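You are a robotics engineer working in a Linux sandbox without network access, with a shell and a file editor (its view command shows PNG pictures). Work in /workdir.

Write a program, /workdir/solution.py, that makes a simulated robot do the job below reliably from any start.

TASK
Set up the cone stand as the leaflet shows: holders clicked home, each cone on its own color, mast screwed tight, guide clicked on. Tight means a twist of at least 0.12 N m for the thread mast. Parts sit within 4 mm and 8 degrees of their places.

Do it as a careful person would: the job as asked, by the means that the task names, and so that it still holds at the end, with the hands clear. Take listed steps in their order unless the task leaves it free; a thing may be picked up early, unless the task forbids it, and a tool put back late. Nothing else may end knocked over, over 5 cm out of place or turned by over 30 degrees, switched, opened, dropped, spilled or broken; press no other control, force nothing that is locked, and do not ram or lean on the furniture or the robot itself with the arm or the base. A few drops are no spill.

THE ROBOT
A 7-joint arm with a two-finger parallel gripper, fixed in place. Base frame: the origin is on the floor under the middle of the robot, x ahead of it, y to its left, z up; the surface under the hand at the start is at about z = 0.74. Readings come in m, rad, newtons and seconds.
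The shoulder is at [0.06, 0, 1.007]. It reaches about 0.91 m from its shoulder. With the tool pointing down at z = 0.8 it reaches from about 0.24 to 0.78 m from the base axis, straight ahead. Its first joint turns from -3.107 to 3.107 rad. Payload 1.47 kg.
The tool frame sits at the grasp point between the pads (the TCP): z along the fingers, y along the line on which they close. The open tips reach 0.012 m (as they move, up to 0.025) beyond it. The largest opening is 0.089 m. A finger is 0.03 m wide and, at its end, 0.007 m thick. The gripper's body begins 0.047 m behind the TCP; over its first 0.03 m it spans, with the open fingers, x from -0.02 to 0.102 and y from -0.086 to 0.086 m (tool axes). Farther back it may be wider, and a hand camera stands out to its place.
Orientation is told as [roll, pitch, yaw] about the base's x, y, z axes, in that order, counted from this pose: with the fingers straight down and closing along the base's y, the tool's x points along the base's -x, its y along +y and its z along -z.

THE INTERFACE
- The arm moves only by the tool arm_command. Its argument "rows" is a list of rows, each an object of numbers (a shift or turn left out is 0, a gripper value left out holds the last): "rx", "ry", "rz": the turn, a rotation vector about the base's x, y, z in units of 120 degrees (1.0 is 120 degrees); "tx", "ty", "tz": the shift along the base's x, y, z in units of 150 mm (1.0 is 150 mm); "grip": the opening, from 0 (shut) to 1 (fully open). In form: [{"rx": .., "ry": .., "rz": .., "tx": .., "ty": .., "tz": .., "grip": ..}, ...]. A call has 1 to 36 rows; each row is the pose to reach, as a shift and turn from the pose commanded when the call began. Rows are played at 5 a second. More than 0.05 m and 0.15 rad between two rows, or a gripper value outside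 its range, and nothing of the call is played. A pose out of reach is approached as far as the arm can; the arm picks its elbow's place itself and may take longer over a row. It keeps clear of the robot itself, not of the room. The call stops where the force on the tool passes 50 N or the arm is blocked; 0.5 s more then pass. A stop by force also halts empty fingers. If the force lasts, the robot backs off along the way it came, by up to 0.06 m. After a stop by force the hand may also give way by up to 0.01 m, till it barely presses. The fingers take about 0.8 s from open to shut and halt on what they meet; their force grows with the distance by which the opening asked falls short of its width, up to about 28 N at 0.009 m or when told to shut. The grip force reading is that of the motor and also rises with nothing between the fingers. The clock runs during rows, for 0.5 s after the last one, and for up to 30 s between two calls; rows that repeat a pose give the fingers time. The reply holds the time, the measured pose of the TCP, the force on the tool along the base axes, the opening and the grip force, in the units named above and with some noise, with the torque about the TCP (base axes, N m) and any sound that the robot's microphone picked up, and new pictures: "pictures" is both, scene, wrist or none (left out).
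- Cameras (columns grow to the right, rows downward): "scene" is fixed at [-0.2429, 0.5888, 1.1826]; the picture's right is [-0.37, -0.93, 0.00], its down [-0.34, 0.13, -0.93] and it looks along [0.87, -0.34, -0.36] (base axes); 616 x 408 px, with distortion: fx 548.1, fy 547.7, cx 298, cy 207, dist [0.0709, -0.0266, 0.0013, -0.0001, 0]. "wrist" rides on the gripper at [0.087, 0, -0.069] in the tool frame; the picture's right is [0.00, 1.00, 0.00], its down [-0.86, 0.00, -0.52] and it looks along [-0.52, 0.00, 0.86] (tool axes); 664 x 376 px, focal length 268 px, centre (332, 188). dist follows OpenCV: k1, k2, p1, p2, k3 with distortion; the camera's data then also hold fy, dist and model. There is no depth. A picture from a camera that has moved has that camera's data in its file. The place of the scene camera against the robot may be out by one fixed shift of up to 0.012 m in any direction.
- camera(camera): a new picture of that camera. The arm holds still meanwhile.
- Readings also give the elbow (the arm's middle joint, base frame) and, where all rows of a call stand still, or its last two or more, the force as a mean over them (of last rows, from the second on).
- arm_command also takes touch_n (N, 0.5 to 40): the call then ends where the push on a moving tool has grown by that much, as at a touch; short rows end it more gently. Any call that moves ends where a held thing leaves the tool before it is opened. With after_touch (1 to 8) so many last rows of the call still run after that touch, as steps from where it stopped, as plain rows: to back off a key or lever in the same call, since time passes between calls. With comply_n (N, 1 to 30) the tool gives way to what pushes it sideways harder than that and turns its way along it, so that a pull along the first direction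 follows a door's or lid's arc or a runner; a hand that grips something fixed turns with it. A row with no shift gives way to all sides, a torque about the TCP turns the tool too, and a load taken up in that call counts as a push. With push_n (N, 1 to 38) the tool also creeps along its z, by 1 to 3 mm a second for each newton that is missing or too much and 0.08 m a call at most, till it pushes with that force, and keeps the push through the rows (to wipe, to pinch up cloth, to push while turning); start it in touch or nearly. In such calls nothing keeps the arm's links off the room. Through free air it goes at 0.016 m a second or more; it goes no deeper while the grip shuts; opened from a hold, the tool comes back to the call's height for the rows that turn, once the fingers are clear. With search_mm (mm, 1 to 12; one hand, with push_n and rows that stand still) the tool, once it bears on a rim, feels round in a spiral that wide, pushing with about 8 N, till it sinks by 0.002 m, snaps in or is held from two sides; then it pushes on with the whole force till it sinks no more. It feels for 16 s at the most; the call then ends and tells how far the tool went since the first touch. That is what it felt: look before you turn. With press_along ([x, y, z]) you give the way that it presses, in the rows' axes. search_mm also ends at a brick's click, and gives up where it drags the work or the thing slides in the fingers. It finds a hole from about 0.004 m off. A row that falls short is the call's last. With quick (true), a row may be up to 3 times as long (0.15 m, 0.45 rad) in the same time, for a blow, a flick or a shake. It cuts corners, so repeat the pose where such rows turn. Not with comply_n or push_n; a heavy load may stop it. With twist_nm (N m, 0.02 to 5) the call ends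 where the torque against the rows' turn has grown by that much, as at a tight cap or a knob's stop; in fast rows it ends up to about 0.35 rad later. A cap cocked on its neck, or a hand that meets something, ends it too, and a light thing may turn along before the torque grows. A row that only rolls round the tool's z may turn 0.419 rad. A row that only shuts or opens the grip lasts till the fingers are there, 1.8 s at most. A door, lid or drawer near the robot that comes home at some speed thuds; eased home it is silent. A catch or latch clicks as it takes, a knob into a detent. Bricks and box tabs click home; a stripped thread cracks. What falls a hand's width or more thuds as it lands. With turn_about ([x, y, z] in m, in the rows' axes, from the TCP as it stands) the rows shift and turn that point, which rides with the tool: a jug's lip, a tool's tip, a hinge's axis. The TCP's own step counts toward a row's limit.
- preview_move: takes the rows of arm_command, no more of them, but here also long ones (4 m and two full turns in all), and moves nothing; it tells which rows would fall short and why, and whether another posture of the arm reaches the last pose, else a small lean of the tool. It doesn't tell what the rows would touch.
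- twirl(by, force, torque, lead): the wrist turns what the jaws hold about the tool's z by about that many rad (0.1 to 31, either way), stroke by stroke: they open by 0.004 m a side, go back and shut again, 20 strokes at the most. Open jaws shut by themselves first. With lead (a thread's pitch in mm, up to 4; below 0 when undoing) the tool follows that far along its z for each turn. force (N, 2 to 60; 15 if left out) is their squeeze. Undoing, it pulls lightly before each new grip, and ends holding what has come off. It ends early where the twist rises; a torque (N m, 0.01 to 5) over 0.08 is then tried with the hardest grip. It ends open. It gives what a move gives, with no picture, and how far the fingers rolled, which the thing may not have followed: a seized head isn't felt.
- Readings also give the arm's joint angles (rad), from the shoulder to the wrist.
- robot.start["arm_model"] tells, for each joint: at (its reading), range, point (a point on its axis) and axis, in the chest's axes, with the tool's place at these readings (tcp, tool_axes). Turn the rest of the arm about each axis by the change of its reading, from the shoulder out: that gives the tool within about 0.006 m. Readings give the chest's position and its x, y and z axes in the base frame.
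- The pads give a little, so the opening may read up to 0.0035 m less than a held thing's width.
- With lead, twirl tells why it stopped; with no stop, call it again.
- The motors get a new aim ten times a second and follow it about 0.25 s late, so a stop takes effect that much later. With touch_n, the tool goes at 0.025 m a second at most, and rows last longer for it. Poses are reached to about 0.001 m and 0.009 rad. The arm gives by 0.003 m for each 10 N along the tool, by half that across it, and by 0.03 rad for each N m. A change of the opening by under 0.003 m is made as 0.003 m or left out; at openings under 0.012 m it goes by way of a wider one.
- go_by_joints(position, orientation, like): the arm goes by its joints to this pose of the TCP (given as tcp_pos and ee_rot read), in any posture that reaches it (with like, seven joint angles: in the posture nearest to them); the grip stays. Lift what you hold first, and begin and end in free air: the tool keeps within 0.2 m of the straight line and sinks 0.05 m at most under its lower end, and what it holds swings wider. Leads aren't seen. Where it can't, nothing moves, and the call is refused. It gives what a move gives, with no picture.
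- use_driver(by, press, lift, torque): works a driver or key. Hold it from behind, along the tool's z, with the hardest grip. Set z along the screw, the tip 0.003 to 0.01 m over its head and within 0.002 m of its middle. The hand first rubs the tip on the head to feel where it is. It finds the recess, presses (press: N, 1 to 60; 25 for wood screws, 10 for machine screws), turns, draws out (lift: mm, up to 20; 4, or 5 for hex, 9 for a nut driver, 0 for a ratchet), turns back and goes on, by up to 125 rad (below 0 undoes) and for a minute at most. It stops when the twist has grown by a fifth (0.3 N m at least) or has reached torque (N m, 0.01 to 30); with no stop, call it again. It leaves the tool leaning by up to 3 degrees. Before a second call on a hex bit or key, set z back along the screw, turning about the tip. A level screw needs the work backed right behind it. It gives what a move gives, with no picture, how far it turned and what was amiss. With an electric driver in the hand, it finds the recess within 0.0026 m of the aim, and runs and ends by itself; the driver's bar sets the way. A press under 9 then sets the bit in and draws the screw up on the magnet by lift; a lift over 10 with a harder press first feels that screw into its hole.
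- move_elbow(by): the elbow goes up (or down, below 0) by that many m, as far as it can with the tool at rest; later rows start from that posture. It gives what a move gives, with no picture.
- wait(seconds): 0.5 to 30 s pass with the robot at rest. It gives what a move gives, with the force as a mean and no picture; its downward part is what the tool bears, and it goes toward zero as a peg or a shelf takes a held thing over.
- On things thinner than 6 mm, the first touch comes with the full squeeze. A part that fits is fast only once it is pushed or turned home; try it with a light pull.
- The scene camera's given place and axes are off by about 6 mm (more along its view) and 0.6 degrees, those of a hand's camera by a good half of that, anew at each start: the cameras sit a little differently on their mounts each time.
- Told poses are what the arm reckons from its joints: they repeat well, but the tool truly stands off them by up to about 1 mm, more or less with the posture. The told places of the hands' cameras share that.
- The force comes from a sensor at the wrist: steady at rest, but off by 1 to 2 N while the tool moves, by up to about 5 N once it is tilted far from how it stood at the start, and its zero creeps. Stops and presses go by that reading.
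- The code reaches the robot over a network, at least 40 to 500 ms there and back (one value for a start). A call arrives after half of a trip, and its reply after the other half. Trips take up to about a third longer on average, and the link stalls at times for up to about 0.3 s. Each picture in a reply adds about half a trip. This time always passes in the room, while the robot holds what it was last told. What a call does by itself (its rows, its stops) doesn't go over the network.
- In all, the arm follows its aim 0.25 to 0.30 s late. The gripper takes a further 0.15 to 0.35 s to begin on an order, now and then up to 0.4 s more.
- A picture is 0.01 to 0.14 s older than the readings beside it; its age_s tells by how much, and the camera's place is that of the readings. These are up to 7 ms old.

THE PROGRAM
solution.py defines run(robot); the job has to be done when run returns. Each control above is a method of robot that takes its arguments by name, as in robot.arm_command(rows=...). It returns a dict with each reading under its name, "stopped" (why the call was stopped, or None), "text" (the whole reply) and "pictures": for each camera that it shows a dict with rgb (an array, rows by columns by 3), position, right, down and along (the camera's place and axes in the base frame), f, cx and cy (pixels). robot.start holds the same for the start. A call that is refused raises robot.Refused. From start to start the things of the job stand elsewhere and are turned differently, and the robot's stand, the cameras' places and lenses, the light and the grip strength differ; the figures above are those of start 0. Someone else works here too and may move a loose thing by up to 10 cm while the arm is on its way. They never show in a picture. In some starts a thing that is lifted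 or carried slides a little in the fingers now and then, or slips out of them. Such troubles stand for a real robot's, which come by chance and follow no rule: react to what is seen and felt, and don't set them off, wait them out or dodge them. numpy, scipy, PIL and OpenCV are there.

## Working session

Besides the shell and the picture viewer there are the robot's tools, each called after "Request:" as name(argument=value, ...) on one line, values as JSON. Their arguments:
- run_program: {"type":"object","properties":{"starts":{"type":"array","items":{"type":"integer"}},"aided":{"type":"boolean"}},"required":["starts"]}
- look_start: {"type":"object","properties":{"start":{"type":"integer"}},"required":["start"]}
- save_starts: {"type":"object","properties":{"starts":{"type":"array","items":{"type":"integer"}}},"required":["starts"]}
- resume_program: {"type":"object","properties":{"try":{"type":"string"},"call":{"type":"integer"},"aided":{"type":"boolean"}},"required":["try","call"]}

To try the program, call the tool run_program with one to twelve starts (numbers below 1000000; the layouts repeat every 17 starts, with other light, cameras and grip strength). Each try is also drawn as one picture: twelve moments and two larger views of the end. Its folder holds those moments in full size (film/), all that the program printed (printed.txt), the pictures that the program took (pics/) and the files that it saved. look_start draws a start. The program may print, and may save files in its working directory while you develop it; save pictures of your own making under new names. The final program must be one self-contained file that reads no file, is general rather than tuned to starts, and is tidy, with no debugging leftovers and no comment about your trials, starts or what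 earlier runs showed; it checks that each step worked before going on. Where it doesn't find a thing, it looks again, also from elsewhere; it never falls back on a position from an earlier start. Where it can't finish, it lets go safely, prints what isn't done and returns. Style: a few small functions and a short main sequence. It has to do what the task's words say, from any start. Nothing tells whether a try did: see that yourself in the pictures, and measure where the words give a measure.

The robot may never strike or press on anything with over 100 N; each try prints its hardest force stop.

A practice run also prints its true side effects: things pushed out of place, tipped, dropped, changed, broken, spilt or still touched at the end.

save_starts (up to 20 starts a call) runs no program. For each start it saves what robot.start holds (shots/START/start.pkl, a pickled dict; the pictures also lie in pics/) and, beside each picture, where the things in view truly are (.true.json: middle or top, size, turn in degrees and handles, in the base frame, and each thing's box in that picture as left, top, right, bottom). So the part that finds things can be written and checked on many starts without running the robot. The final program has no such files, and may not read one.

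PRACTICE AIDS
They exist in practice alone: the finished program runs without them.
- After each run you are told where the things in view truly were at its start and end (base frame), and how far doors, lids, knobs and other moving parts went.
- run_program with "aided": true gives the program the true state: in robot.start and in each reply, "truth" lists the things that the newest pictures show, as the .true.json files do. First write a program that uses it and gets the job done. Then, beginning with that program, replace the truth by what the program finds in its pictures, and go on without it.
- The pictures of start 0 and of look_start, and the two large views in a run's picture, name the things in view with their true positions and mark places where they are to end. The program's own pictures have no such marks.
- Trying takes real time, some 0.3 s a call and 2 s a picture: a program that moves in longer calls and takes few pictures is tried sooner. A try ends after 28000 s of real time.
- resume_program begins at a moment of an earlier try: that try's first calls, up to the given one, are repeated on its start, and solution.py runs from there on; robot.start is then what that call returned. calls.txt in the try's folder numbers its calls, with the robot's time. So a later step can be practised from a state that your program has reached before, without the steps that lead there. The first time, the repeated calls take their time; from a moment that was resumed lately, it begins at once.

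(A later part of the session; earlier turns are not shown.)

View /workdir/runs/027_start2/film.png

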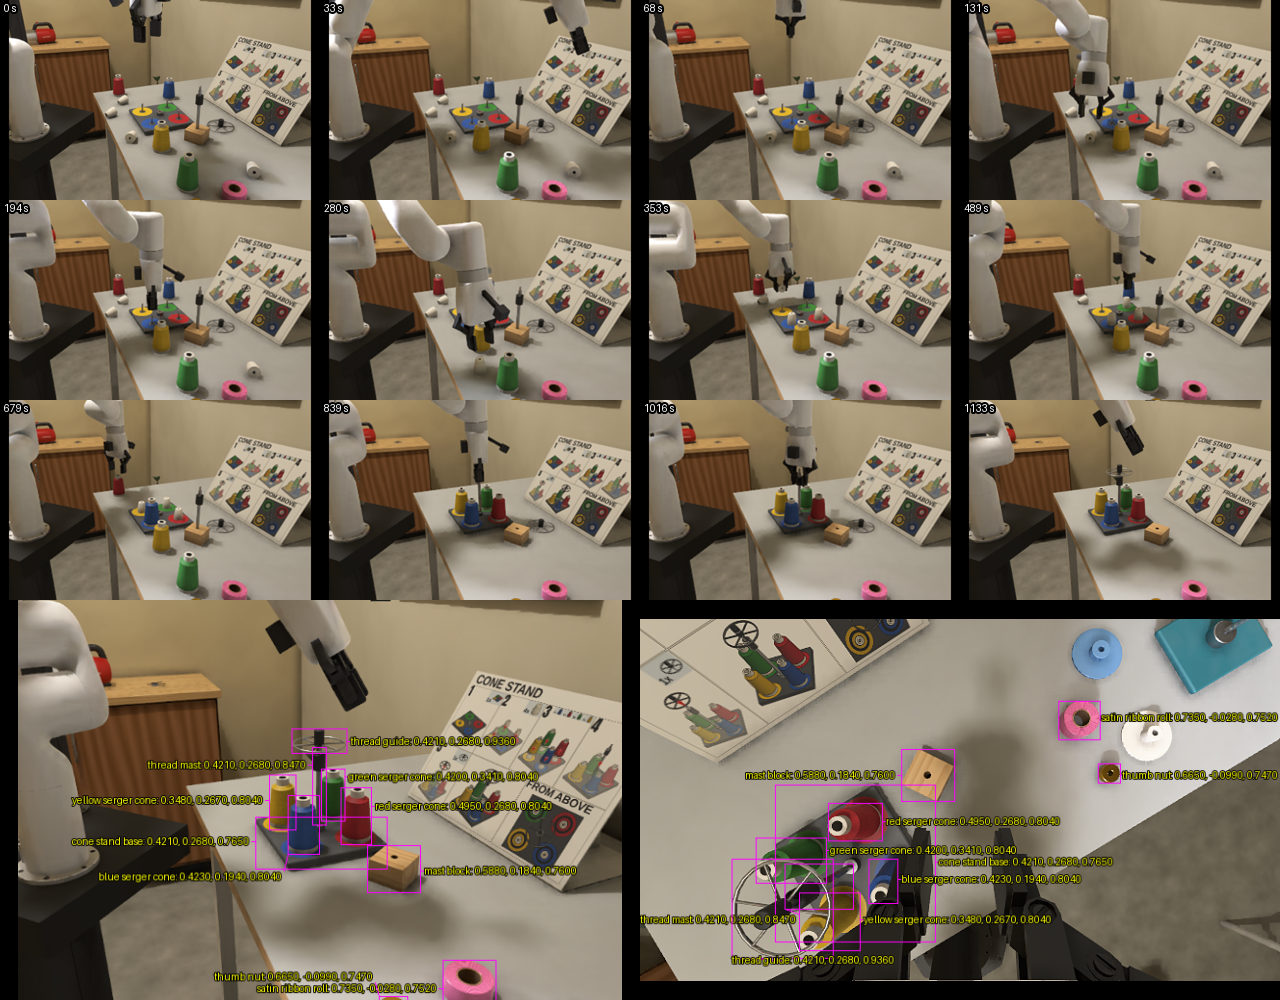

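```bash
cd /workdir/dev; wc -l p1.py consts.txt p2.py p3.py; cat p1.py
```

```text
  454 p1.py
   31 consts.txt
  382 p2.py
  330 p3.py
 1197 total
"""Sets up the cone stand: holders clicked home, cones on their colours, mast tight, guide on."""
import collections
import itertools

import cv2
import numpy as np
from scipy.spatial import Delaunay
from scipy.spatial.transform import Rotation

UP = np.array([0., 0., 1.])
SHOULDER = np.array([.06, 0., 1.007])
TOOL_DOWN = np.diag([-1., 1., -1.])
TABLE_GUESS = .74
PLATE, PLATE_HALF, BOSS, PIN = .017, .095, .0131, .034
PINS = .052 * np.array([[1, 1, 0], [-1, 1, 0], [-1, -1, 0], [1, -1, 0]])
LEAFLET = .42, .27, .577
COLOURS = ("blue", "red", "green", "yellow")
# Lowest and highest hue, saturation and value of each tint.
TINTS = {"red": ((-14, .5, .1), (14, 1, 1)), "yellow": ((35, .6, .15), (68, 1, 1)),
         "green": ((80, .33, .08), (155, 1, 1)), "blue": ((200, .3, .08), (245, 1, 1)),
         "pale": ((-60, 0, .3), (300, .45, 1)), "dark": ((-60, 0, 0), (300, .5, .33))}


class Trouble(Exception):
    """A step did not work out, so the table has to be looked over again."""


# ---------------------------------------------------------------- geometry

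def turn(vector):
    return Rotation.from_rotvec(vector).as_matrix()


def unit(v):
    return v / (np.linalg.norm(v, axis=-1, keepdims=True) + 1e-12)


def wrap(angle):
    return (angle + np.pi) % (2 * np.pi) - np.pi


def heading(angle):
    return np.stack([np.cos(angle), np.sin(angle), 0 * angle], -1)


def bearing(v):
    return np.arctan2(v[..., 1], v[..., 0])


def tipped(yaw, tilt):
    """Axes whose z is tipped from the vertical by `tilt` towards `yaw`."""
    return turn(yaw * UP) @ turn([0, tilt, 0])


def righting(axis):
    """The shortest turn that brings `axis` upright."""
    about = np.cross(axis, UP)
    return turn(unit(about) * np.arctan2(np.linalg.norm(about), axis[2]))


def hand(yaw, lean=0.):
    """Tool axes with the camera on the side `yaw` and the fingers leaning towards that side."""
    return tipped(yaw + np.pi, lean) @ TOOL_DOWN


def circle(radius, height, gap=.004):
    """Points on a level circle, and the circle's direction at each."""
    count = max(10, int(2 * np.pi * radius / gap))
    out = heading(np.arange(count) * 2 * np.pi / count)
    return radius * out + height * UP, np.cross(UP, out)


class Shape:
    """A turned part: profile and visible rims as (radius, height) in mm, and how it can rest.

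    A rest is a tilt in degrees and the foot's height over the ground; `key` is the height of
    the point on the axis that shows the part's tint."""

    def __init__(self, profile, rims, key=0., rests=(), discs=()):
        self.radii, self.heights = np.array(profile, float).T / 1000
        self.heights += 1e-7 * np.arange(len(profile))
        self.key, self.rests = key, rests
        circles = [circle(r / 1000, h / 1000) for r, h in rims]
        circles += [(circle(r / 1000, 0)[0] + pin, circle(r / 1000, 0)[1]) for r in discs for pin in PINS]
        self.rim_points, self.rim_ways = (np.concatenate(part) for part in zip(*circles))
        levels = np.arange(.002, self.heights[-1] - .001, .003)
        self.sides = self.radius(levels), levels, (self.radius(levels + 1e-5) - self.radius(levels)) / 1e-5
        skin = [circle(r, h, .008)[0] for r, h in zip(self.radius(levels[::3]), levels[::3])]
        self.skin = np.concatenate(skin + [self.rim_points[::2]])

    def radius(self, height):
        return np.interp(height, self.heights, self.radii, 0, 0)

    def outline(self, eyes):
        """Edge points, their directions and whether they show, from each eye in the part's frame."""
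        radius, level, slope = (np.tile(v, 2) for v in self.sides)
        cosine = (radius + slope * (eyes[:, 2:] - level)) / (np.hypot(eyes[:, :1], eyes[:, 1:2]) + 1e-9)
        side = np.repeat([1, -1], len(level) // 2)
        out = heading(bearing(eyes)[:, None] + side * np.arccos(np.clip(cosine, -1, 1)))
        each = (len(eyes), 1, 1)
        points = np.hstack([radius[:, None] * out + level[:, None] * UP, np.tile(self.rim_points, each)])
        ways = np.hstack([slope[:, None] * out + UP, np.tile(self.rim_ways, each)])
        steps = np.array([.002, .005, .01, .02, .04, .07])[:, None, None, None]
        rays = points + steps * unit(eyes[:, None] - points)
        shows = (np.hypot(rays[..., 0], rays[..., 1]) > self.radius(rays[..., 2]) - 3e-4).all(0)
        shows[:, :len(level)] &= np.abs(cosine) < 1
        return points, ways, shows


SHAPES = {
    "base": Shape([(11.6, 0), (11.6, 13.1)], [(11.6, 13.1), (4.4, 13.1)], discs=(38, 11.7)),
    "holder": Shape([(16.6, 0), (16.6, 12), (11.9, 38), (10, 40)], [(3.5, 0), (16.6, 0), (10, 40), (3, 40)],
                    .017, [(0, 0), (100, .0185), (180, .04)]),
    "cone": Shape([(26, 0), (25, 2), (27.2, 9.5), (21, 75.7), (12.3, 84), (12.1, 93.8)],
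                  [(26, 0), (27.2, 9.5), (21, 75.7), (12.3, 84), (12.1, 93.8), (6.6, 93.8)],
                  .035, [(0, 0), (95, .0278)]),
    "mast": Shape([(4, 0), (4, 12), (4.6, 12), (4.6, 121.6), (10.9, 121.6), (10.9, 149), (4.7, 149), (4.7, 165),
                   (2.9, 165), (2.9, 178.6)],
                  [(4, 0), (4.6, 12), (10.9, 121.6), (10.9, 149), (4.7, 165), (2.7, 178.6)],
                  .135, [(0, .005), (87, .0045)]),
    "guide": Shape([(8.7, 0), (8.7, 27.5)], [(8.7, 27.5), (45, 2), (48, 2)], .02, [(0, 0)]),
    "block": Shape([(42, 0), (42, 40)], [(42, 40), (28, 40), (14, 40)]),
}


class Thing:
    """Something on the table: the middle of its foot, and its axes with z along it."""

    def __init__(self, kind, foot, axes=np.eye(3), tint=None):
        self.kind, self.shape, self.foot, self.axes, self.tint = kind, SHAPES[kind], foot, axes, tint

    def __str__(self):
        return f"{self.tint} cone" if self.kind == "cone" else self.kind

    @property
    def axis(self):
        return self.axes[:, 2]

    @property
    def key(self):
        return self.foot + self.shape.key * self.axis

    @property
    def upright(self):
        return self.axis[2] > .9

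    @property
    def lying(self):
        return abs(self.axis[2]) < .5

    def at(self, points):
        return self.foot + points @ self.axes.T

    def moved(self, shift, twist=np.eye(3), pivot=0.):
        return Thing(self.kind, twist @ (self.foot - pivot) + pivot + shift, twist @ self.axes, self.tint)

    def outline(self, eye):
        points, ways, shows = self.shape.outline(((eye - self.foot) @ self.axes)[None])
        return self.at(points[shows]), ways[shows] @ self.axes.T


def hand_boxes(opening):
    """Low and high corners of boxes round the hand in tool axes; the first five show in pictures."""
    half, tip = opening / 2, .025 - .013 * (opening / .089) ** 2
    links = .053 + .4 * opening
    return np.array([
        [(-.015, half, tip - .022), (.015, half + .0075, tip)],
        [(-.015, -half - .0075, tip - .022), (.015, -half, tip)],
        [(-.016, half, tip - .06), (.016, half + .014, tip - .02)],
        [(-.016, -half - .014, tip - .06), (.016, -half, tip - .02)],
        [(-.02, -links, -.065), (.02, links, tip - .06)],
        [(-.03, -max(links, .055), -.13), (.03, max(links, .055), -.047)],
        [(-.045, -.048, -.3), (.045, .048, -.13)],
        [(-.06, -.03, -.13), (-.03, .03, -.085)],
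        [(.03, -.015, -.135), (.09, .015, -.09)],
        [(.07, -.022, -.105), (.112, .022, -.066)]])


# ---------------------------------------------------------------- vision

def sample(image, pixels):
    """The image's values at fractional pixels; zero outside it."""
    flat = pixels.reshape(-1, 2).astype("f4")
    padded = np.concatenate([flat, np.zeros((256 - len(flat) % 256, 2), "f4")]).reshape(-1, 256, 2)
    values = cv2.remap(image, padded, None, cv2.INTER_LINEAR).reshape((-1,) + image.shape[2:])
    return values[:len(flat)].reshape(pixels.shape[:-1] + image.shape[2:])


def edge_tensor(rgb):
    """Products of the gradients of brightness and colour, relative to the local light."""
    red, green, blue = np.moveaxis(rgb, 2, 0)
    layers = np.dstack([rgb.mean(2), 1.5 * (red - blue), .7 * (red + blue - 2 * green)])
    light = 32 * (cv2.GaussianBlur(rgb.mean(2), (0, 0), 5)[..., None] + 20)
    gx, gy = cv2.Scharr(layers, -1, 1, 0) / light, cv2.Scharr(layers, -1, 0, 1) / light
    return np.dstack([(gx * gx).sum(2), (gx * gy).sum(2), (gy * gy).sum(2)])


def edge_strength(tensor, across):
    """Strength of the edges that run at right angles to the direction `across`."""
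    x, y = across[..., 0], across[..., 1]
    wanted = tensor[..., 0] * x * x + 2 * tensor[..., 1] * x * y + tensor[..., 2] * y * y
    return np.sqrt(np.maximum(3 * wanted - 2 * (tensor[..., 0] + tensor[..., 2]), 0))


def sureness(strength):
    return strength ** 2 / (strength ** 2 + .01 ** 2)


class View:
    """A wrist picture. `mount` is the shared correction of the camera's told place and axes."""

    def __init__(self, picture, mount, hand_corners):
        self.mount, self.hand_corners, self.raw = mount, hand_corners, picture["rgb"]
        self.told_eye = np.array(picture["position"], float)
        self.told_axes = np.array([picture["right"], picture["down"], picture["along"]], float).T
        self.f, self.centre = picture["f"], np.array([picture["cx"], picture["cy"]]) - .5
        rgb = cv2.GaussianBlur(self.raw.astype("f4"), (0, 0), .7)
        self.hsv = cv2.cvtColor(rgb / 255, cv2.COLOR_RGB2HSV)
        self.hsv[..., 0] = (self.hsv[..., 0] + 60) % 360 - 60
        self.tensor = edge_tensor(rgb)
        self.edge_maps = None

    @property
    def eye(self):
        return self.told_eye + self.told_axes @ self.mount[:3]

    @property
    def axes(self):
        return self.told_axes @ turn(self.mount[3:])

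    def project(self, points):
        seen = (points - self.eye) @ self.axes
        return np.clip(self.centre + self.f * seen[..., :2] / np.maximum(seen[..., 2:], 1e-3), -3e4, 3e4)

    def across(self, points, ways):
        """Pixels of outline points, and the directions across the outline there."""
        pixels = self.project(points)
        along = unit(self.project(points + 1e-4 * ways) - pixels)
        return pixels, np.stack([-along[..., 1], along[..., 0]], -1)

    def tint(self, name):
        low, high = np.array(TINTS[name], float)
        return cv2.inRange(self.hsv, low, high + 1e-3).astype("f4") / 255

    def clear(self, things=()):
        """Mask of the pixels that neither the hand nor these things cover."""
        mask = np.pad(np.ones(np.array(self.raw.shape[:2]) - 6, "f4"), 3)
        solids = list(self.hand_corners)
        for thing in things:
            rims = [thing.at(circle(r, h)[0]) for r, h in zip(thing.shape.radii, thing.shape.heights)]
            solids += [np.concatenate(pair) for pair in zip(rims, rims[1:])]
        for solid in solids:
            cv2.fillConvexPoly(mask, cv2.convexHull(np.round(self.project(solid)).astype("i4")), 0)
        return cv2.erode(mask, np.ones((5, 5)))

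    def nearest_edges(self, pixels, across, reach):
        """How far across the outline the best edge within reach lies, and how sure it is."""
        steps = np.arange(-np.ceil(reach) - 1, np.ceil(reach) + 1.1, .5)
        line = edge_strength(sample(self.tensor, pixels[:, None] + steps[:, None] * across[:, None]), across[:, None])
        inner = line[:, 2:-2]
        merit = (inner >= line[:, 1:-3]) * (inner >= line[:, 3:-1]) * inner / (inner + .03)
        merit *= np.exp(-.5 * (1.5 * steps[2:-2] / reach) ** 2)
        best = merit.argmax(1) + 2
        before, peak, after = (line[np.arange(len(best)), best + k] for k in (-2, 0, 2))
        shift = np.clip(.5 * (before - after) / np.minimum(before - 2 * peak + after, -1e-6), -.6, .6)
        return steps[best] + shift, (merit.max(1) > 0) * sureness(peak)

    def rough_edges(self, pixels, across):
        """Whether an edge of about the right direction lies near each pixel."""
        if self.edge_maps is None:
            maps = np.array([sureness(edge_strength(self.tensor, way)) for way in heading(np.arange(8) * np.pi / 8)], "f4")
            maps = np.array([cv2.dilate(layer, np.ones((3, 3))) for layer in maps])
            self.edge_maps = maps - .6 * np.roll(maps, 4, 0)
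        rows, columns = self.raw.shape[:2]
        x, y = np.moveaxis(np.round(pixels).astype(int), -1, 0)
        layer = np.round(bearing(across) * 8 / np.pi).astype(int) % 8
        return self.edge_maps[layer, y.clip(0, rows - 1), x.clip(0, columns - 1)]


def fit(thing, views, spread, frame=np.eye(3), others=(), reaches=(5, 4, 3, 2, 1.5, 1.5), mount_spread=0.):
    """Moves a thing till its outline lies on the edges; returns the share that does in the best views.

    `spread` tells how far it may be off: three shifts and three turns, along the axes of `frame`."""
    spread = np.r_[spread, mount_spread * np.repeat([1, 2], 3)]
    foot, axes, pivot, mount = thing.foot, thing.axes, thing.key, views[0].mount.copy()
    masks = [view.clear([other for other in others if other is not thing and (
        thing.kind == "base" or np.linalg.norm(other.key - view.eye) < np.linalg.norm(pivot - view.eye))])
        for view in views]
    change = np.zeros(12)
    for reach in reaches:
        normal, pull, shares = np.eye(12), -change, []
        for view, mask in zip(views, masks):
            points, ways = thing.outline(view.eye)
            pixels, across = view.across(points, ways)
            shown = sample(mask, pixels) > .99
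            if shown.sum() < max(12, .2 * len(shown)):
                continue
            points, across = points[shown], across[shown]
            offset, sure = view.nearest_edges(pixels[shown], across, reach)
            seen = (points - view.eye) @ view.axes
            slope = np.c_[across, -(across * seen[:, :2]).sum(1) / seen[:, 2]] * view.f / seen[:, 2:]
            way = slope @ view.axes.T
            rates = np.hstack([way @ frame, np.cross(points - thing.key, way) @ frame, -slope, np.cross(slope, seen)]) * spread
            weight = sure / (1 + (offset / (.4 * reach)) ** 2)
            normal += rates.T @ (rates * weight[:, None])
            pull += rates.T @ (weight * offset)
            shares.append(np.mean(sure * (np.abs(offset) < 1.2)))
        change = change + np.linalg.solve(normal, pull)
        shift, twist, remount = np.split(change * spread, [3, 6])
        twist = turn(frame @ twist)
        thing.foot, thing.axes = pivot + frame @ shift + twist @ (foot - pivot), twist @ axes
        views[0].mount[:] = mount + remount
    best = sorted(shares)[-3:]
    return sum(best) / max(len(best) + .3 * (len(views) > 1), 1)


def refit(thing, views, trials, spread, **options):
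    """Fits a thing from several first guesses and keeps the best fit."""
    scores = [fit(trial, views, spread, reaches=(8, 5, 4, 3, 2, 1.5, 1.5), **options) for trial in trials]
    best = trials[np.argmax(np.array(scores) - .002 * np.arange(len(scores)))]
    thing.foot, thing.axes = best.foot, best.axes
    return max(scores)


def table_grid(step):
    """Cells of a level grid over all that the arm can reach."""
    x, y = np.meshgrid(np.arange(-.4, .92, step), np.arange(-.92, .92, step), indexing="ij")
    return np.stack([x + SHOULDER[0], y, 0 * x], -1)


def tint_share(views, points, name):
    """The share of the views of each point in which it has that tint."""
    hits = count = 0
    for view in views:
        pixels, mask = view.project(points), view.clear()
        hits, count = hits + sample(view.tint(name) * mask, pixels), count + sample(mask, pixels)
    return hits / np.maximum(count, 1)


def bare_radius(views, points):
    """How far the table is seen to be bare round each point."""
    radius = np.zeros(points.shape[:-1])
    for view in views:
        tensor = edge_tensor(cv2.GaussianBlur(view.raw.astype("f4"), (0, 0), 1.6))
        slope = np.sqrt(tensor[..., 0] + tensor[..., 2])
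        plain = (slope < max(.009, 5 * np.percentile(slope, 25))) * view.clear() * view.tint("pale")
        room = cv2.distanceTransform(plain.astype("u1"), cv2.DIST_L2, 3)
        depth = (points - view.eye) @ view.axes[:, 2]
        radius = np.maximum(radius, sample(room, view.project(points)) * depth / view.f)
    return radius


def find_base(views, height):
    """The base and the colour at each of its pins, from four discs of different colour; or None."""
    step = .005
    cells = table_grid(step) + height * UP
    band = np.abs(np.hypot(*np.mgrid[-7:8, -7:8]) * step - .029) < .006
    maps = np.array([cv2.filter2D(tint_share(views, cells, name), -1, band / band.sum()) for name in COLOURS])
    best = (.3, None, None)
    for yaw in np.radians(np.arange(0, 90, 4)):
        shifts = np.round(PINS @ turn(yaw * UP).T / step).astype(int)
        at_pins = np.array([np.roll(maps, -shift[:2], (1, 2)) for shift in shifts])
        score = at_pins.max(0).min(0) * at_pins.max(1).min(0)
        x, y = np.unravel_index(score.argmax(), score.shape)
        if score[x, y] > best[0]:
            best = (score[x, y], Thing("base", cells[x, y], turn(yaw * UP)),
                    [COLOURS[k] for k in at_pins[:, :, x, y].argmax(1)])
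    return best[1:]


def matched_points(views):
    """Points in space at which features of two views meet."""
    sift, features, points = cv2.SIFT_create(contrastThreshold=.02), [], [np.zeros((0, 3))]
    for view in views:
        marks, looks = sift.detectAndCompute(cv2.cvtColor(view.raw, cv2.COLOR_RGB2GRAY), view.clear().astype("u1"))
        if len(marks) > 1:
            rays = np.c_[(cv2.KeyPoint_convert(marks) - view.centre) / view.f, np.ones(len(marks))]
            features.append((view.eye, unit(rays @ view.axes.T), looks))
    for (eye, rays, looks), (eye2, rays2, looks2) in itertools.combinations(features, 2):
        pairs = np.array([(best.queryIdx, best.trainIdx) for best, second in cv2.BFMatcher().knnMatch(looks, looks2, k=2)
                          if best.distance < .8 * second.distance], int).reshape(-1, 2)
        first, second = rays[pairs[:, 0]], rays2[pairs[:, 1]]
        normal = np.cross(first, second)
        spread = (normal * normal).sum(1)
        depth = (np.cross(eye2 - eye, second) * normal).sum(1) / (spread + 1e-9)
        meet = (np.abs(unit(normal) @ (eye2 - eye)) < .002) & (depth > .05) & (spread > .02)
        points.append((eye + depth[:, None] * first)[meet])
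    return np.concatenate(points)


def find_leaflet(views, height):
    """Points all over the leaflet, which is the printed plane that leans back; or None."""
    width, tall, slant = LEAFLET
    points = matched_points(views)
    points = points[np.abs(points[:, 2] - height - tall / 2) < tall / 2 - .012]
    points = points[np.unique(np.round(points / .008), axis=0, return_index=True)[1]]
    if len(points) < 12:
        return None
    backs = heading(np.radians(np.arange(360)))
    depths = backs @ points.T - slant * (points[:, 2] - height)
    votes = np.array([np.exp(-((row[:, None] - row) / .004) ** 2).sum(1) for row in depths])
    way, best = np.unravel_index(votes.argmax(), votes.shape)
    if votes.max() < 10:
        return None
    along, rising = np.cross(UP, backs[way]), UP + slant * backs[way]
    foot = depths[way, best] * backs[way] + height * UP
    printed = np.percentile(points[np.abs(depths[way] - depths[way, best]) < .004] @ along, [8, 92])
    slack = max(width - np.ptp(printed), .01) / 2
    middles = foot + (printed.mean() + np.arange(-slack, slack, .002))[:, None] * along
    sides = np.concatenate([end * along + np.arange(.01, .2, .005)[:, None] * rising for end in (-width / 2, width / 2)])
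    evidence = 0
    for view in views:
        pixels, across = view.across(middles[:, None] + sides, rising)
        evidence += (view.rough_edges(pixels, across) * sample(view.clear(), pixels)).sum(1)
    face = np.linspace(-.52, .52, 25)[:, None, None] * width * along + np.linspace(0, tall, 19)[:, None] * rising
    return middles[evidence.argmax()] + face


def match_outline(shape, cells, poses, views):
    """How well the outline meets the edges, for each pose (rows) with its key point at each cell."""
    middle = cells.mean(0)
    feet = middle - shape.key * poses[:, :, 2]
    total, count = np.zeros((2, len(poses), len(cells)))
    for view, mask in views:
        shifts = view.project(cells) - view.project(middle)
        if not sample(mask, view.project(cells)).any():
            continue
        points, ways, shows = shape.outline(np.einsum("nij,ni->nj", poses, view.eye - feet))
        back = poses.transpose(0, 2, 1)
        pixels, across = view.across(feet[:, None] + points @ back, ways @ back)
        pixels = pixels[:, None] + shifts[:, None]
        weight = sample(mask, pixels) * (shows / shows.sum(1, keepdims=True))[:, None]
        total += (view.rough_edges(pixels, across[:, None]) * weight).sum(2)
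        count += weight.sum(2)
    return total / (count + .3)


def guesses(kind, tint, views, cells, most):
    """The likeliest poses of a thing that rests at one of the ground's cells."""
    shape, found = SHAPES[kind], []
    masked = [(view, view.clear()) for view in views]
    for tilt, height in shape.rests:
        yaws = np.arange(18 if tilt % 180 else 1) * np.pi / 9
        poses = np.array([tipped(yaw, np.radians(tilt)) for yaw in yaws])
        keys = cells + (height + shape.key * poses[0, 2, 2]) * UP
        keys = keys[tint_share(views, keys, tint) > .45]
        tiles = np.floor(keys[:, 0] / .04) * 1000 + np.floor(keys[:, 1] / .04)
        for tile in np.unique(tiles):
            near = keys[tiles == tile]
            score = match_outline(shape, near, poses, masked)
            for pose in np.argsort(-score.max(1))[:2]:
                foot = near[score[pose].argmax()] - shape.key * poses[pose, :, 2]
                found.append((score[pose].max(), Thing(kind, foot, poses[pose], tint)))
    return sorted(found, key=lambda pair: -pair[0])[:most]
```

```bash
cd /workdir/dev; cat consts.txt; cat p2.py
```

```text
SEATS = {"mast": .0005, "guide": .1655}
SHAPE_TINTS = {"mast": "dark", "guide": "dark", "holder": "pale"}
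LEAST_QUALITY = {"cone": .55, "mast": .45, "guide": .55, "holder": .55}
SAFE_HEIGHT = 1.08
# Distance from the shoulder, angle from the base's direction and lean of the hand for each view.
SURVEY = [(.42, 0, .3), (.36, -.5, .35), (.54, -.55, .4), (.7, -.35, .45), (.66, -.1, .95), (.68, 0, .45),
          (.66, .1, .95), (.7, .35, .45), (.54, .55, .4), (.36, .5, .35)]
ROUTES = sorted(itertools.product((0, .025, .05, .08, .11, .15, .2), (0, .06, -.05, .14)), key=lambda way: way[0] + abs(way[1]))
STEPS = [(kind, colour) for kind in ("holder", "cone") for colour in COLOURS] + [("mast", None), ("guide", None)]
ON_TABLE = .005, .005, .001, .01, .01, .3
IN_HAND = .004, .0007, .004, .015, .08, .015
PRESS_FORCES, MAST_TORQUE = (28, 36, 40), .2
# Height of the pads' middle on the part, its width there, the least height of the fingertips
# over the ground, and the hand's leans in degrees to choose from.
Grip = collections.namedtuple("Grip", "height width floor leans")
GRIPS = {"holder": Grip(.016, .032, .003, (0, 12)), "cone": Grip(.058, .049, .003, (0, 12, 24)),
         "mast": Grip(.133, .0215, .003, (0, 12, 24, 32)), "guide": Grip(.021, .017, .007, (0, 10, 18))}
PLAY = .014
# Heights over its seat at which a part meets what it goes onto and at which it is surely on,
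# how far it may lean, and the force with which it is lowered.
Joint = collections.namedtuple("Joint", "entry caught lean force")
JOINTS = {"holder": Joint(PIN, PIN - .005, .015, 10), "cone": Joint(.04, .004, .035, 5),
          "mast": Joint(BOSS, BOSS - .005, .015, 3), "guide": Joint(.014, .01, .025, 6)}
CLICKING = "holder", "guide"
HOME = {"holder": .0018, "cone": .006, "mast": .003, "guide": .003}
AROUND = np.radians(np.arange(0, 360, 15))
TIPPING_LEAN = np.radians(60)
NUDGES = [(0, 0, 0)] + [(.008 * np.cos(way), .008 * np.sin(way), 0) for way in AROUND[::4]]
SLIDES = sorted(itertools.product((0, .006, -.005, .012), (0, .15, -.15)), key=lambda way: abs(way[0]) + abs(way[1]) / 20)
PECKS = [(0, 0, 0), (0, 0, 0)] + [(radius * np.cos(way), radius * np.sin(way), 0)
                                  for radius in (.0012, .0024) for way in np.arange(6) * np.pi / 3]


# ---------------------------------------------------------------- the arm

class Arm:
    """The arm, its hand and wrist camera, and the thing that the hand holds."""

    def __init__(self, robot):
        self.robot, self.mount = robot, np.zeros(6)
        self.held, self.taken_at, self.clicked = None, None, False
        self.read(robot.start)
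        self.aim = self.pos

    @property
    def pos(self):
        return self.pose[0]

    @property
    def axes(self):
        return self.pose[1]

    def read(self, reply):
        pose = np.array(reply["tcp_pos"]), Rotation.from_euler("xyz", reply["ee_rot"]).as_matrix() @ TOOL_DOWN
        if self.held:
            moved = carried(self.held, self.pose, pose)
            self.held.foot, self.held.axes = moved.foot, moved.axes
        self.reply, self.pose, self.opening = reply, pose, reply["grip_width"]
        self.clicked |= any(word in str(reply.get("heard")) for word in ("snap", "click"))

    def call(self, control, **arguments):
        try:
            self.read(getattr(self.robot, control)(**arguments))
        except self.robot.Refused as refusal:
            raise Trouble(f"a move was refused: {refusal}") from None
        if self.held and (self.opening < .004 or "left" in (self.reply["stopped"] or "")):
            lost, self.held = self.held, None
            raise Trouble(f"the {lost} is no longer in the hand")
        return self.reply

    def rows(self, poses):
        """Command rows for successive poses, with turns that may go on past half a circle."""
        rows, last = [], np.array([0, 0, 0, 1.])
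        for pos, axes in poses:
            twist = Rotation.from_matrix(axes @ self.axes.T).as_quat()
            last = twist if twist @ last >= 0 else -twist
            angles = 2 * np.arccos(np.clip(last[3], -1, 1)) * unit(last[:3])
            values = np.r_[(pos - self.aim) / .15, angles / np.radians(120)]
            rows.append(dict(zip(("tx", "ty", "tz", "rx", "ry", "rz"), values.tolist())))
        return rows

    def can_follow(self, poses):
        picked = [poses[k] for k in np.unique(np.linspace(0, len(poses) - 1, 24).astype(int))]
        return "fall short" not in self.robot.preview_move(rows=self.rows(picked))["text"]

    def play(self, poses, **options):
        """Plays poses and keeps track of the commanded place, which each move misses a little."""
        rows, self.aim = self.rows(poses), poses[-1][0]
        try:
            return self.call("arm_command", rows=rows, **options)["stopped"]
        finally:
            miss = self.pos - self.aim
            self.aim = self.aim + np.where(np.abs(miss) > .0015, 1, .2) * miss

    def follow(self, poses):
        """Goes through closely spaced poses in free air."""
        for first in range(0, len(poses), 25):
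            part = poses[first:first + 25]
            if self.play(part + part[-1:] * 2) or np.linalg.norm(self.pos - part[-1][0]) > .02:
                raise Trouble(f"the arm did not arrive ({self.reply['stopped']})")

    def move(self, pos, axes=None):
        self.follow(line(self.pose, (pos, self.axes if axes is None else axes), .015))

    def lift(self, height):
        self.move(in_reach(self.pos + height * UP, self.axes))

    def feel(self, pos, force, stride=.004):
        """Goes straight down towards `pos`; tells whether a touch ended the move."""
        above = np.r_[pos[:2], self.pos[2]], self.axes
        poses = line(above, (pos, self.axes), max(stride, abs(pos[2] - self.pos[2]) / 32))
        return bool(self.play([above] + poses + poses[-1:], touch_n=force))

    def press(self, depth):
        """Pushes something down by that depth, harder each time, until a click is heard."""
        goal = self.aim - (depth + .025) * UP
        for force in PRESS_FORCES:
            if self.clicked or not self.feel(goal, force, .0012):
                return

    def grip(self, opening):
        self.call("arm_command", rows=[{"grip": min(opening / .089, 1.)}] * 2)

    def jump(self, pos, axes):
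        """Goes by the joints, high over the table, into the plain posture with the elbow up."""
        angles = Rotation.from_matrix(axes @ TOOL_DOWN.T).as_euler("xyz")
        self.call("go_by_joints", position=pos.tolist(), orientation=angles.tolist(),
                  like=[float(bearing(pos - SHOULDER)), .2, 0, 1.7, 0, 1., 0])
        self.aim = pos

    def look(self):
        picture = self.call("arm_command", rows=[{}], pictures="wrist")["pictures"]["wrist"]
        return View(picture, self.mount, self.pos + corners(hand_boxes(self.opening)[:5]) @ self.axes.T)


def carried(thing, start, end):
    """Where a thing gets to that rides with the tool from one pose to another."""
    return thing.moved(end[0] - start[0], end[1] @ start[1].T, start[0])


def corners(boxes):
    return boxes[:, list(itertools.product((0, 1), repeat=3)), [0, 1, 2]]


def line(start, end, stride):
    """Evenly spaced poses after `start` and up to `end`."""
    shift, twist = end[0] - start[0], Rotation.from_matrix(end[1] @ start[1].T).as_rotvec()
    count = int(max(np.linalg.norm(shift) / stride, np.linalg.norm(twist) / .11)) + 1
    return [(start[0] + share * shift, turn(share * twist) @ start[1]) for share in np.arange(1, count + 1) / count]


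def outward(pos):
    return heading(bearing(pos - SHOULDER))


def wrist_place(pos, axes):
    return pos - .247 * axes[:, 2] - .076 * unit(outward(pos) - (outward(pos) @ axes[:, 2]) * axes[:, 2])


def spare_reach(pos, axes):
    return .641 - np.linalg.norm(wrist_place(pos, axes) - SHOULDER)


def in_reach(pos, axes):
    """The place, drawn towards the robot as far as the arm needs."""
    for _ in range(3):
        pos = pos + min(spare_reach(pos, axes), 0) * outward(pos)
    return pos


def hand_yaw(pos, axes):
    """The camera's side, counted from straight out; the last joint cannot pass half a turn."""
    return wrap(bearing(axes[:, 1]) + np.pi / 2 - bearing(pos - SHOULDER))


def route(start, end, rise, bend):
    """Poses that go up, round the robot (bent towards it by `bend`) and down.

    The hand turns about the vertical where it leans least, which keeps the wrist from winding up."""
    radii, sides, yaws, tilts = [], [], [], []
    for pos, axes in start, end:
        radii.append(np.linalg.norm((pos - SHOULDER)[:2]))
        sides.append(bearing(pos - SHOULDER))
        yaws.append(hand_yaw(pos, axes))
        tilts.append(turn(-(sides[-1] + yaws[-1]) * UP) @ axes)
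    twist = Rotation.from_matrix(tilts[1] @ tilts[0].T).as_rotvec()
    spin, tilt = np.ptp(yaws) + 1e-3, np.linalg.norm(twist) + 1e-3
    height = max(start[0][2], end[0][2]) + rise
    count = int(max((np.linalg.norm((end[0] - start[0])[:2]) + 2 * abs(bend)) / .026, (spin + tilt + np.ptp(sides)) / .108)) + 1
    across = []
    for share in np.arange(count + 1) / count:
        done = share * (spin + tilt)
        spun, tilted = (done, done - spin) if tilts[0][2, 2] < tilts[1][2, 2] else (done - tilt, done)
        radius, side = np.interp(share, (0, 1), radii) - bend * np.sin(np.pi * share), np.interp(share, (0, 1), sides)
        axes = turn((side + np.interp(spun, (0, spin), yaws)) * UP) @ turn(np.clip(tilted / tilt, 0, 1) * twist) @ tilts[0]
        across.append((in_reach(SHOULDER + radius * heading(side) + (height - SHOULDER[2]) * UP, axes), axes))
    up, down = line(start, across[0], .025), line(across[-1], end, .025)
    level = [pose for pair in zip(across, across[1:]) for pose in line(*pair, .035)]
    return up + up[-1:] + level + level[-1:] + down


def box_gap(points, boxes):
    outside = np.maximum(np.maximum(boxes[:, :1] - points, points - boxes[:, 1:]), 0)
    return np.sqrt((outside ** 2).sum(2).min(initial=1.))


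def clearance(pose, opening, cloud, floor, held=None):
    """The least distance from the hand, the wrist and a held thing to the points and the table."""
    pos, axes = pose
    boxes, wrist = hand_boxes(opening), wrist_place(pos, axes)
    local = (cloud - pos) @ axes
    gaps = [box_gap(local[(local[:, 2] < .06) & (np.abs(local[:, :2]).max(1) < .15)], boxes),
            np.linalg.norm(cloud - wrist, axis=1).min() - .055, wrist[2] - .05 - floor,
            (corners(boxes[4:]) @ axes[2]).min() + pos[2] - floor]
    if held:
        skin = held.shape.skin
        gaps.append(box_gap((cloud - held.foot) @ held.axes, np.array([[skin.min(0), skin.max(0)]])))
    return min(gaps)


def awkwardness(pose, opening, cloud, floor, held=None):
    """A cost for working in this pose; infinite where it cannot be done."""
    spare, yaw = spare_reach(*pose), abs(hand_yaw(*pose))
    if spare < 0 or yaw > 2.85 or np.linalg.norm((wrist_place(*pose) - SHOULDER)[:2]) < .165:
        return np.inf
    gap = clearance(pose, opening, cloud, floor, held)
    if gap < .003:
        return np.inf
    return (max(.018 - gap, 0) / .008) ** 2 + (max(.04 - spare, 0) / .03) ** 2 + .12 * yaw ** 2


def ways(arm, table, goal):
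    """Ways to a pose that keep clear of everything known, the lowest and safest first."""
    cloud, narrow = table.cloud(arm.held), []
    for rise, bend in ROUTES:
        poses = route(arm.pose, goal, rise, bend)
        gaps = np.array([clearance(pose, arm.opening, cloud, table.height, arm.held and carried(arm.held, arm.pose, pose))
                         for pose in [arm.pose] + poses])
        risk = np.sum(np.maximum(min(.022, max(gaps[0], gaps[-1])) - gaps, 0) ** 2) * 1e4
        if gaps.min() > min(.003, gaps[0] - 1e-4):
            if risk < .2:
                yield poses
            else:
                narrow.append((risk + 4 * (rise + abs(bend)), poses))
    yield from (poses for _, poses in sorted(narrow, key=lambda way: way[0]))


def travel(arm, table, goal):
    """Goes to a pose; where the joints allow no way, the arm first changes its posture high up."""
    for first in True, False:
        for poses in itertools.islice(ways(arm, table, goal), 4):
            if arm.can_follow(poses):
                return arm.follow(poses)
        if first:
            rise_clear(arm)
    raise Trouble("no clear way was found")


def survey_pose(radius, side, lean):
    return SHOULDER + radius * heading(np.float64(side)) + .053 * UP, hand(side, lean)


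def rise_clear(arm):
    """Brings the hand up over everything and the arm into its plain posture."""
    top, side = np.r_[arm.pos[:2], max(arm.pos[2], SAFE_HEIGHT)], bearing(arm.pos - SHOULDER)
    for axes in arm.axes, hand(side + hand_yaw(*arm.pose)), hand(side):
        poses = route(arm.pose, (in_reach(top, axes), axes), 0, 0)
        if arm.can_follow(poses):
            arm.follow(poses)
            break
    arm.jump(*survey_pose(.48, side, .55))


# ---------------------------------------------------------------- the table

class Table:
    """What is known of the table: the base, the loose parts, the obstacles and the work done."""

    def __init__(self):
        self.height, self.base, self.colours, self.leaflet, self.block = TABLE_GUESS, None, None, None, None
        self.loose, self.spots, self.doubtful, self.known_ground = [], [], [], np.zeros((0, 3))
        self.seated, self.fast = set(), set()

    def seat(self, kind, colour=None):
        """A part as it sits when it is in its place on the base."""
        place = PINS[self.colours.index(colour)] if colour else SEATS[kind] * UP
        return Thing(kind, self.base.at(place), self.base.axes, colour if kind == "cone" else SHAPE_TINTS[kind])

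    def things(self, but=None):
        things = self.loose + [self.seat(*step) for step in STEPS if step in self.seated] + [self.block] * bool(self.block)
        return [thing for thing in things if not but or thing.kind != but.kind or np.linalg.norm(thing.key - but.key) > .015]

    def ground(self, points):
        on_base = np.abs((points - self.base.foot) @ self.base.axes)[..., :2].max(-1) < PLATE_HALF
        return self.height + PLATE * on_base

    def cloud(self, but=None):
        """Points on everything that the hand must not touch."""
        parts = [thing.at(thing.shape.skin) for thing in self.things(but)]
        if self.base:
            ticks = np.linspace(-PLATE_HALF, PLATE_HALF, 20)
            parts.append(self.base.at(np.array(list(itertools.product(ticks, ticks, [0])))))
            parts += [self.base.at(circle(radius, height)[0] + middle) for middle, radius, height in
                      [(pin, .003, PIN) for pin in PINS] + [(pin, .003, PIN / 2) for pin in PINS] + [(0, .0116, BOSS)]]
        if self.leaflet is not None:
            parts.append(self.leaflet.reshape(-1, 3))
        return np.concatenate(parts + [SHOULDER[None]])


def within(points, others):
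    """Which points lie inside the outline of the others, seen from above."""
    hull = cv2.convexHull(others[:, :2].astype("f4"))[:, 0]
    return Delaunay(hull).find_simplex(points[:, :2]) >= 0


def sight_base(arm, table):
    """Looks round until the base shows, and returns its direction."""
    ahead = bearing(arm.pos - SHOULDER)
    for swing in 0, .6, -.6, 1.2, -1.2, 1.8, -1.8:
        travel(arm, table, survey_pose(.48, np.clip(ahead + swing, -1.6, 1.6), .55))
        base, _ = find_base([arm.look()], table.height + PLATE)
        if base:
            return bearing(base.foot - SHOULDER)
    raise Trouble("the base was not found")


def calibrate(arm, table, views):
    """Corrects the camera's mount from views of the base with the hand turned four ways."""
    side = bearing(table.base.foot - SHOULDER)
    close = []
    for yaw in -2.3, -.77, .77, 2.3:
        axes = hand(side + yaw)
        travel(arm, table, (in_reach(table.base.foot + .225 * UP, axes), axes))
        close.append(arm.look())
    fit(table.base, views + close, [.01, .01, .005, 0, 0, .1], reaches=(10, 8, 6, 4, 3, 2, 2, 1.5), mount_spread=.004)
    if min(fit(table.base, [view], np.zeros(6), reaches=[2]) for view in close) < .5:
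        arm.mount[:] = 0
        raise Trouble("the base could not be measured")
    table.height = table.base.foot[2] - PLATE
    return close


def find_loose(table, views, kind, tint, count, cells):
    """Adds up to `count` things of one kind to the table's loose ones."""
    known, found = table.things(), []
    for _, thing in guesses(kind, tint, views, cells, 4 + 4 * count):
        score = fit(thing, views, ON_TABLE, others=known, reaches=(3, 3, 2, 1.5, 1.5))
        found.append((score - .15 * any(np.linalg.norm(thing.key - key) < .02 for key in table.doubtful), thing))
    for score, thing in sorted(found, key=lambda pair: -pair[0]):
        if count and score > LEAST_QUALITY[kind] and all(
                np.linalg.norm(thing.key - other.key) > .026 for other in table.things() if other.kind != "block"):
            table.loose.append(thing)
            count -= 1
            if kind == "mast" and thing.upright:
                table.block = Thing("block", np.r_[thing.foot[:2], table.height])


def sits(table, views, kind, colour=None):
    """How high over its seat the pictures show that part, or None if it is not on."""
    seat, others = table.seat(kind, colour), table.things(but=table.seat(kind, colour))
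    part = seat.moved(0.)
    trials = [seat.moved(height * UP) for height in np.arange(0, JOINTS[kind].caught, .005)]
    score = refit(part, views, trials, [.001, .001, .003, .02, .02, 0], others=others)
    tint = max(COLOURS, key=lambda name: tint_share(views, part.at(part.shape.skin), name).mean())
    shift = part.foot - seat.foot
    on = score > LEAST_QUALITY[kind] and np.linalg.norm(shift[:2]) < .004 and -.004 < shift[2] < JOINTS[kind].caught + .002
    return shift[2] if on and (kind != "cone" or tint == colour) else None


def review(table, views):
    """Brings the known parts up to date and drops those that are no longer there."""
    for step in reversed(STEPS):
        if step[0] != "holder" or ("cone", step[1]) not in table.seated:
            height = sits(table, views, *step)
            (table.seated.discard if height is None else table.seated.add)(step)
            if height is None or height > HOME[step[0]]:
                table.fast.discard(step)
    table.loose = [thing for thing in table.loose
                   if fit(thing, views, ON_TABLE, others=table.things()) > LEAST_QUALITY[thing.kind] + .1]


def survey(arm, table, shift):
    """Looks the whole table over and finds the base, the parts, the leaflet and the bare spots."""
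    rise_clear(arm)
    arm.grip(0)
    side, views = sight_base(arm, table) + shift, []
    for radius, swing, lean in SURVEY:
        travel(arm, table, survey_pose(radius, side + swing, lean))
        views.append(arm.look())
    base, colours = find_base(views, table.height + PLATE)
    if base is None:
        raise Trouble("the base was not found")
    table.base, table.colours = base, colours
    if not arm.mount.any():
        views += calibrate(arm, table, views)
    base.foot[2] = table.height + PLATE
    fit(base, views, [.005, .005, 0, 0, 0, .1], others=table.things())
    if table.leaflet is None:
        table.leaflet = find_leaflet(views, table.height)
    review(table, views)
    cells = table_grid(.004).reshape(-1, 3)
    cells = cells[np.abs(np.linalg.norm((cells - SHOULDER)[:, :2], axis=1) - .54) < .34]
    cells[:, 2] = table.ground(cells)
    if table.leaflet is not None:
        cells = cells[~within(cells, table.leaflet.reshape(-1, 3))]
    bare = bare_radius(views, cells)
    for kind, tint in [("cone", colour) for colour in COLOURS] + list(SHAPE_TINTS.items()):
        count = (4 if kind == "holder" else 1) - sum((thing.kind, thing.tint) == (kind, tint) for thing in table.things())
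        if count > 0:
            find_loose(table, views, kind, tint, count, cells[bare < .025])
    table.known_ground = np.concatenate([table.known_ground, table.cloud()[table.cloud()[:, 2] < table.height + .02]])
    roomy = (bare > .028) & within(cells, table.known_ground) & (np.round(cells[:, :2] / .004) % 4 == 0).all(1)
    table.spots = list(zip(cells[roomy], bare[roomy]))
```

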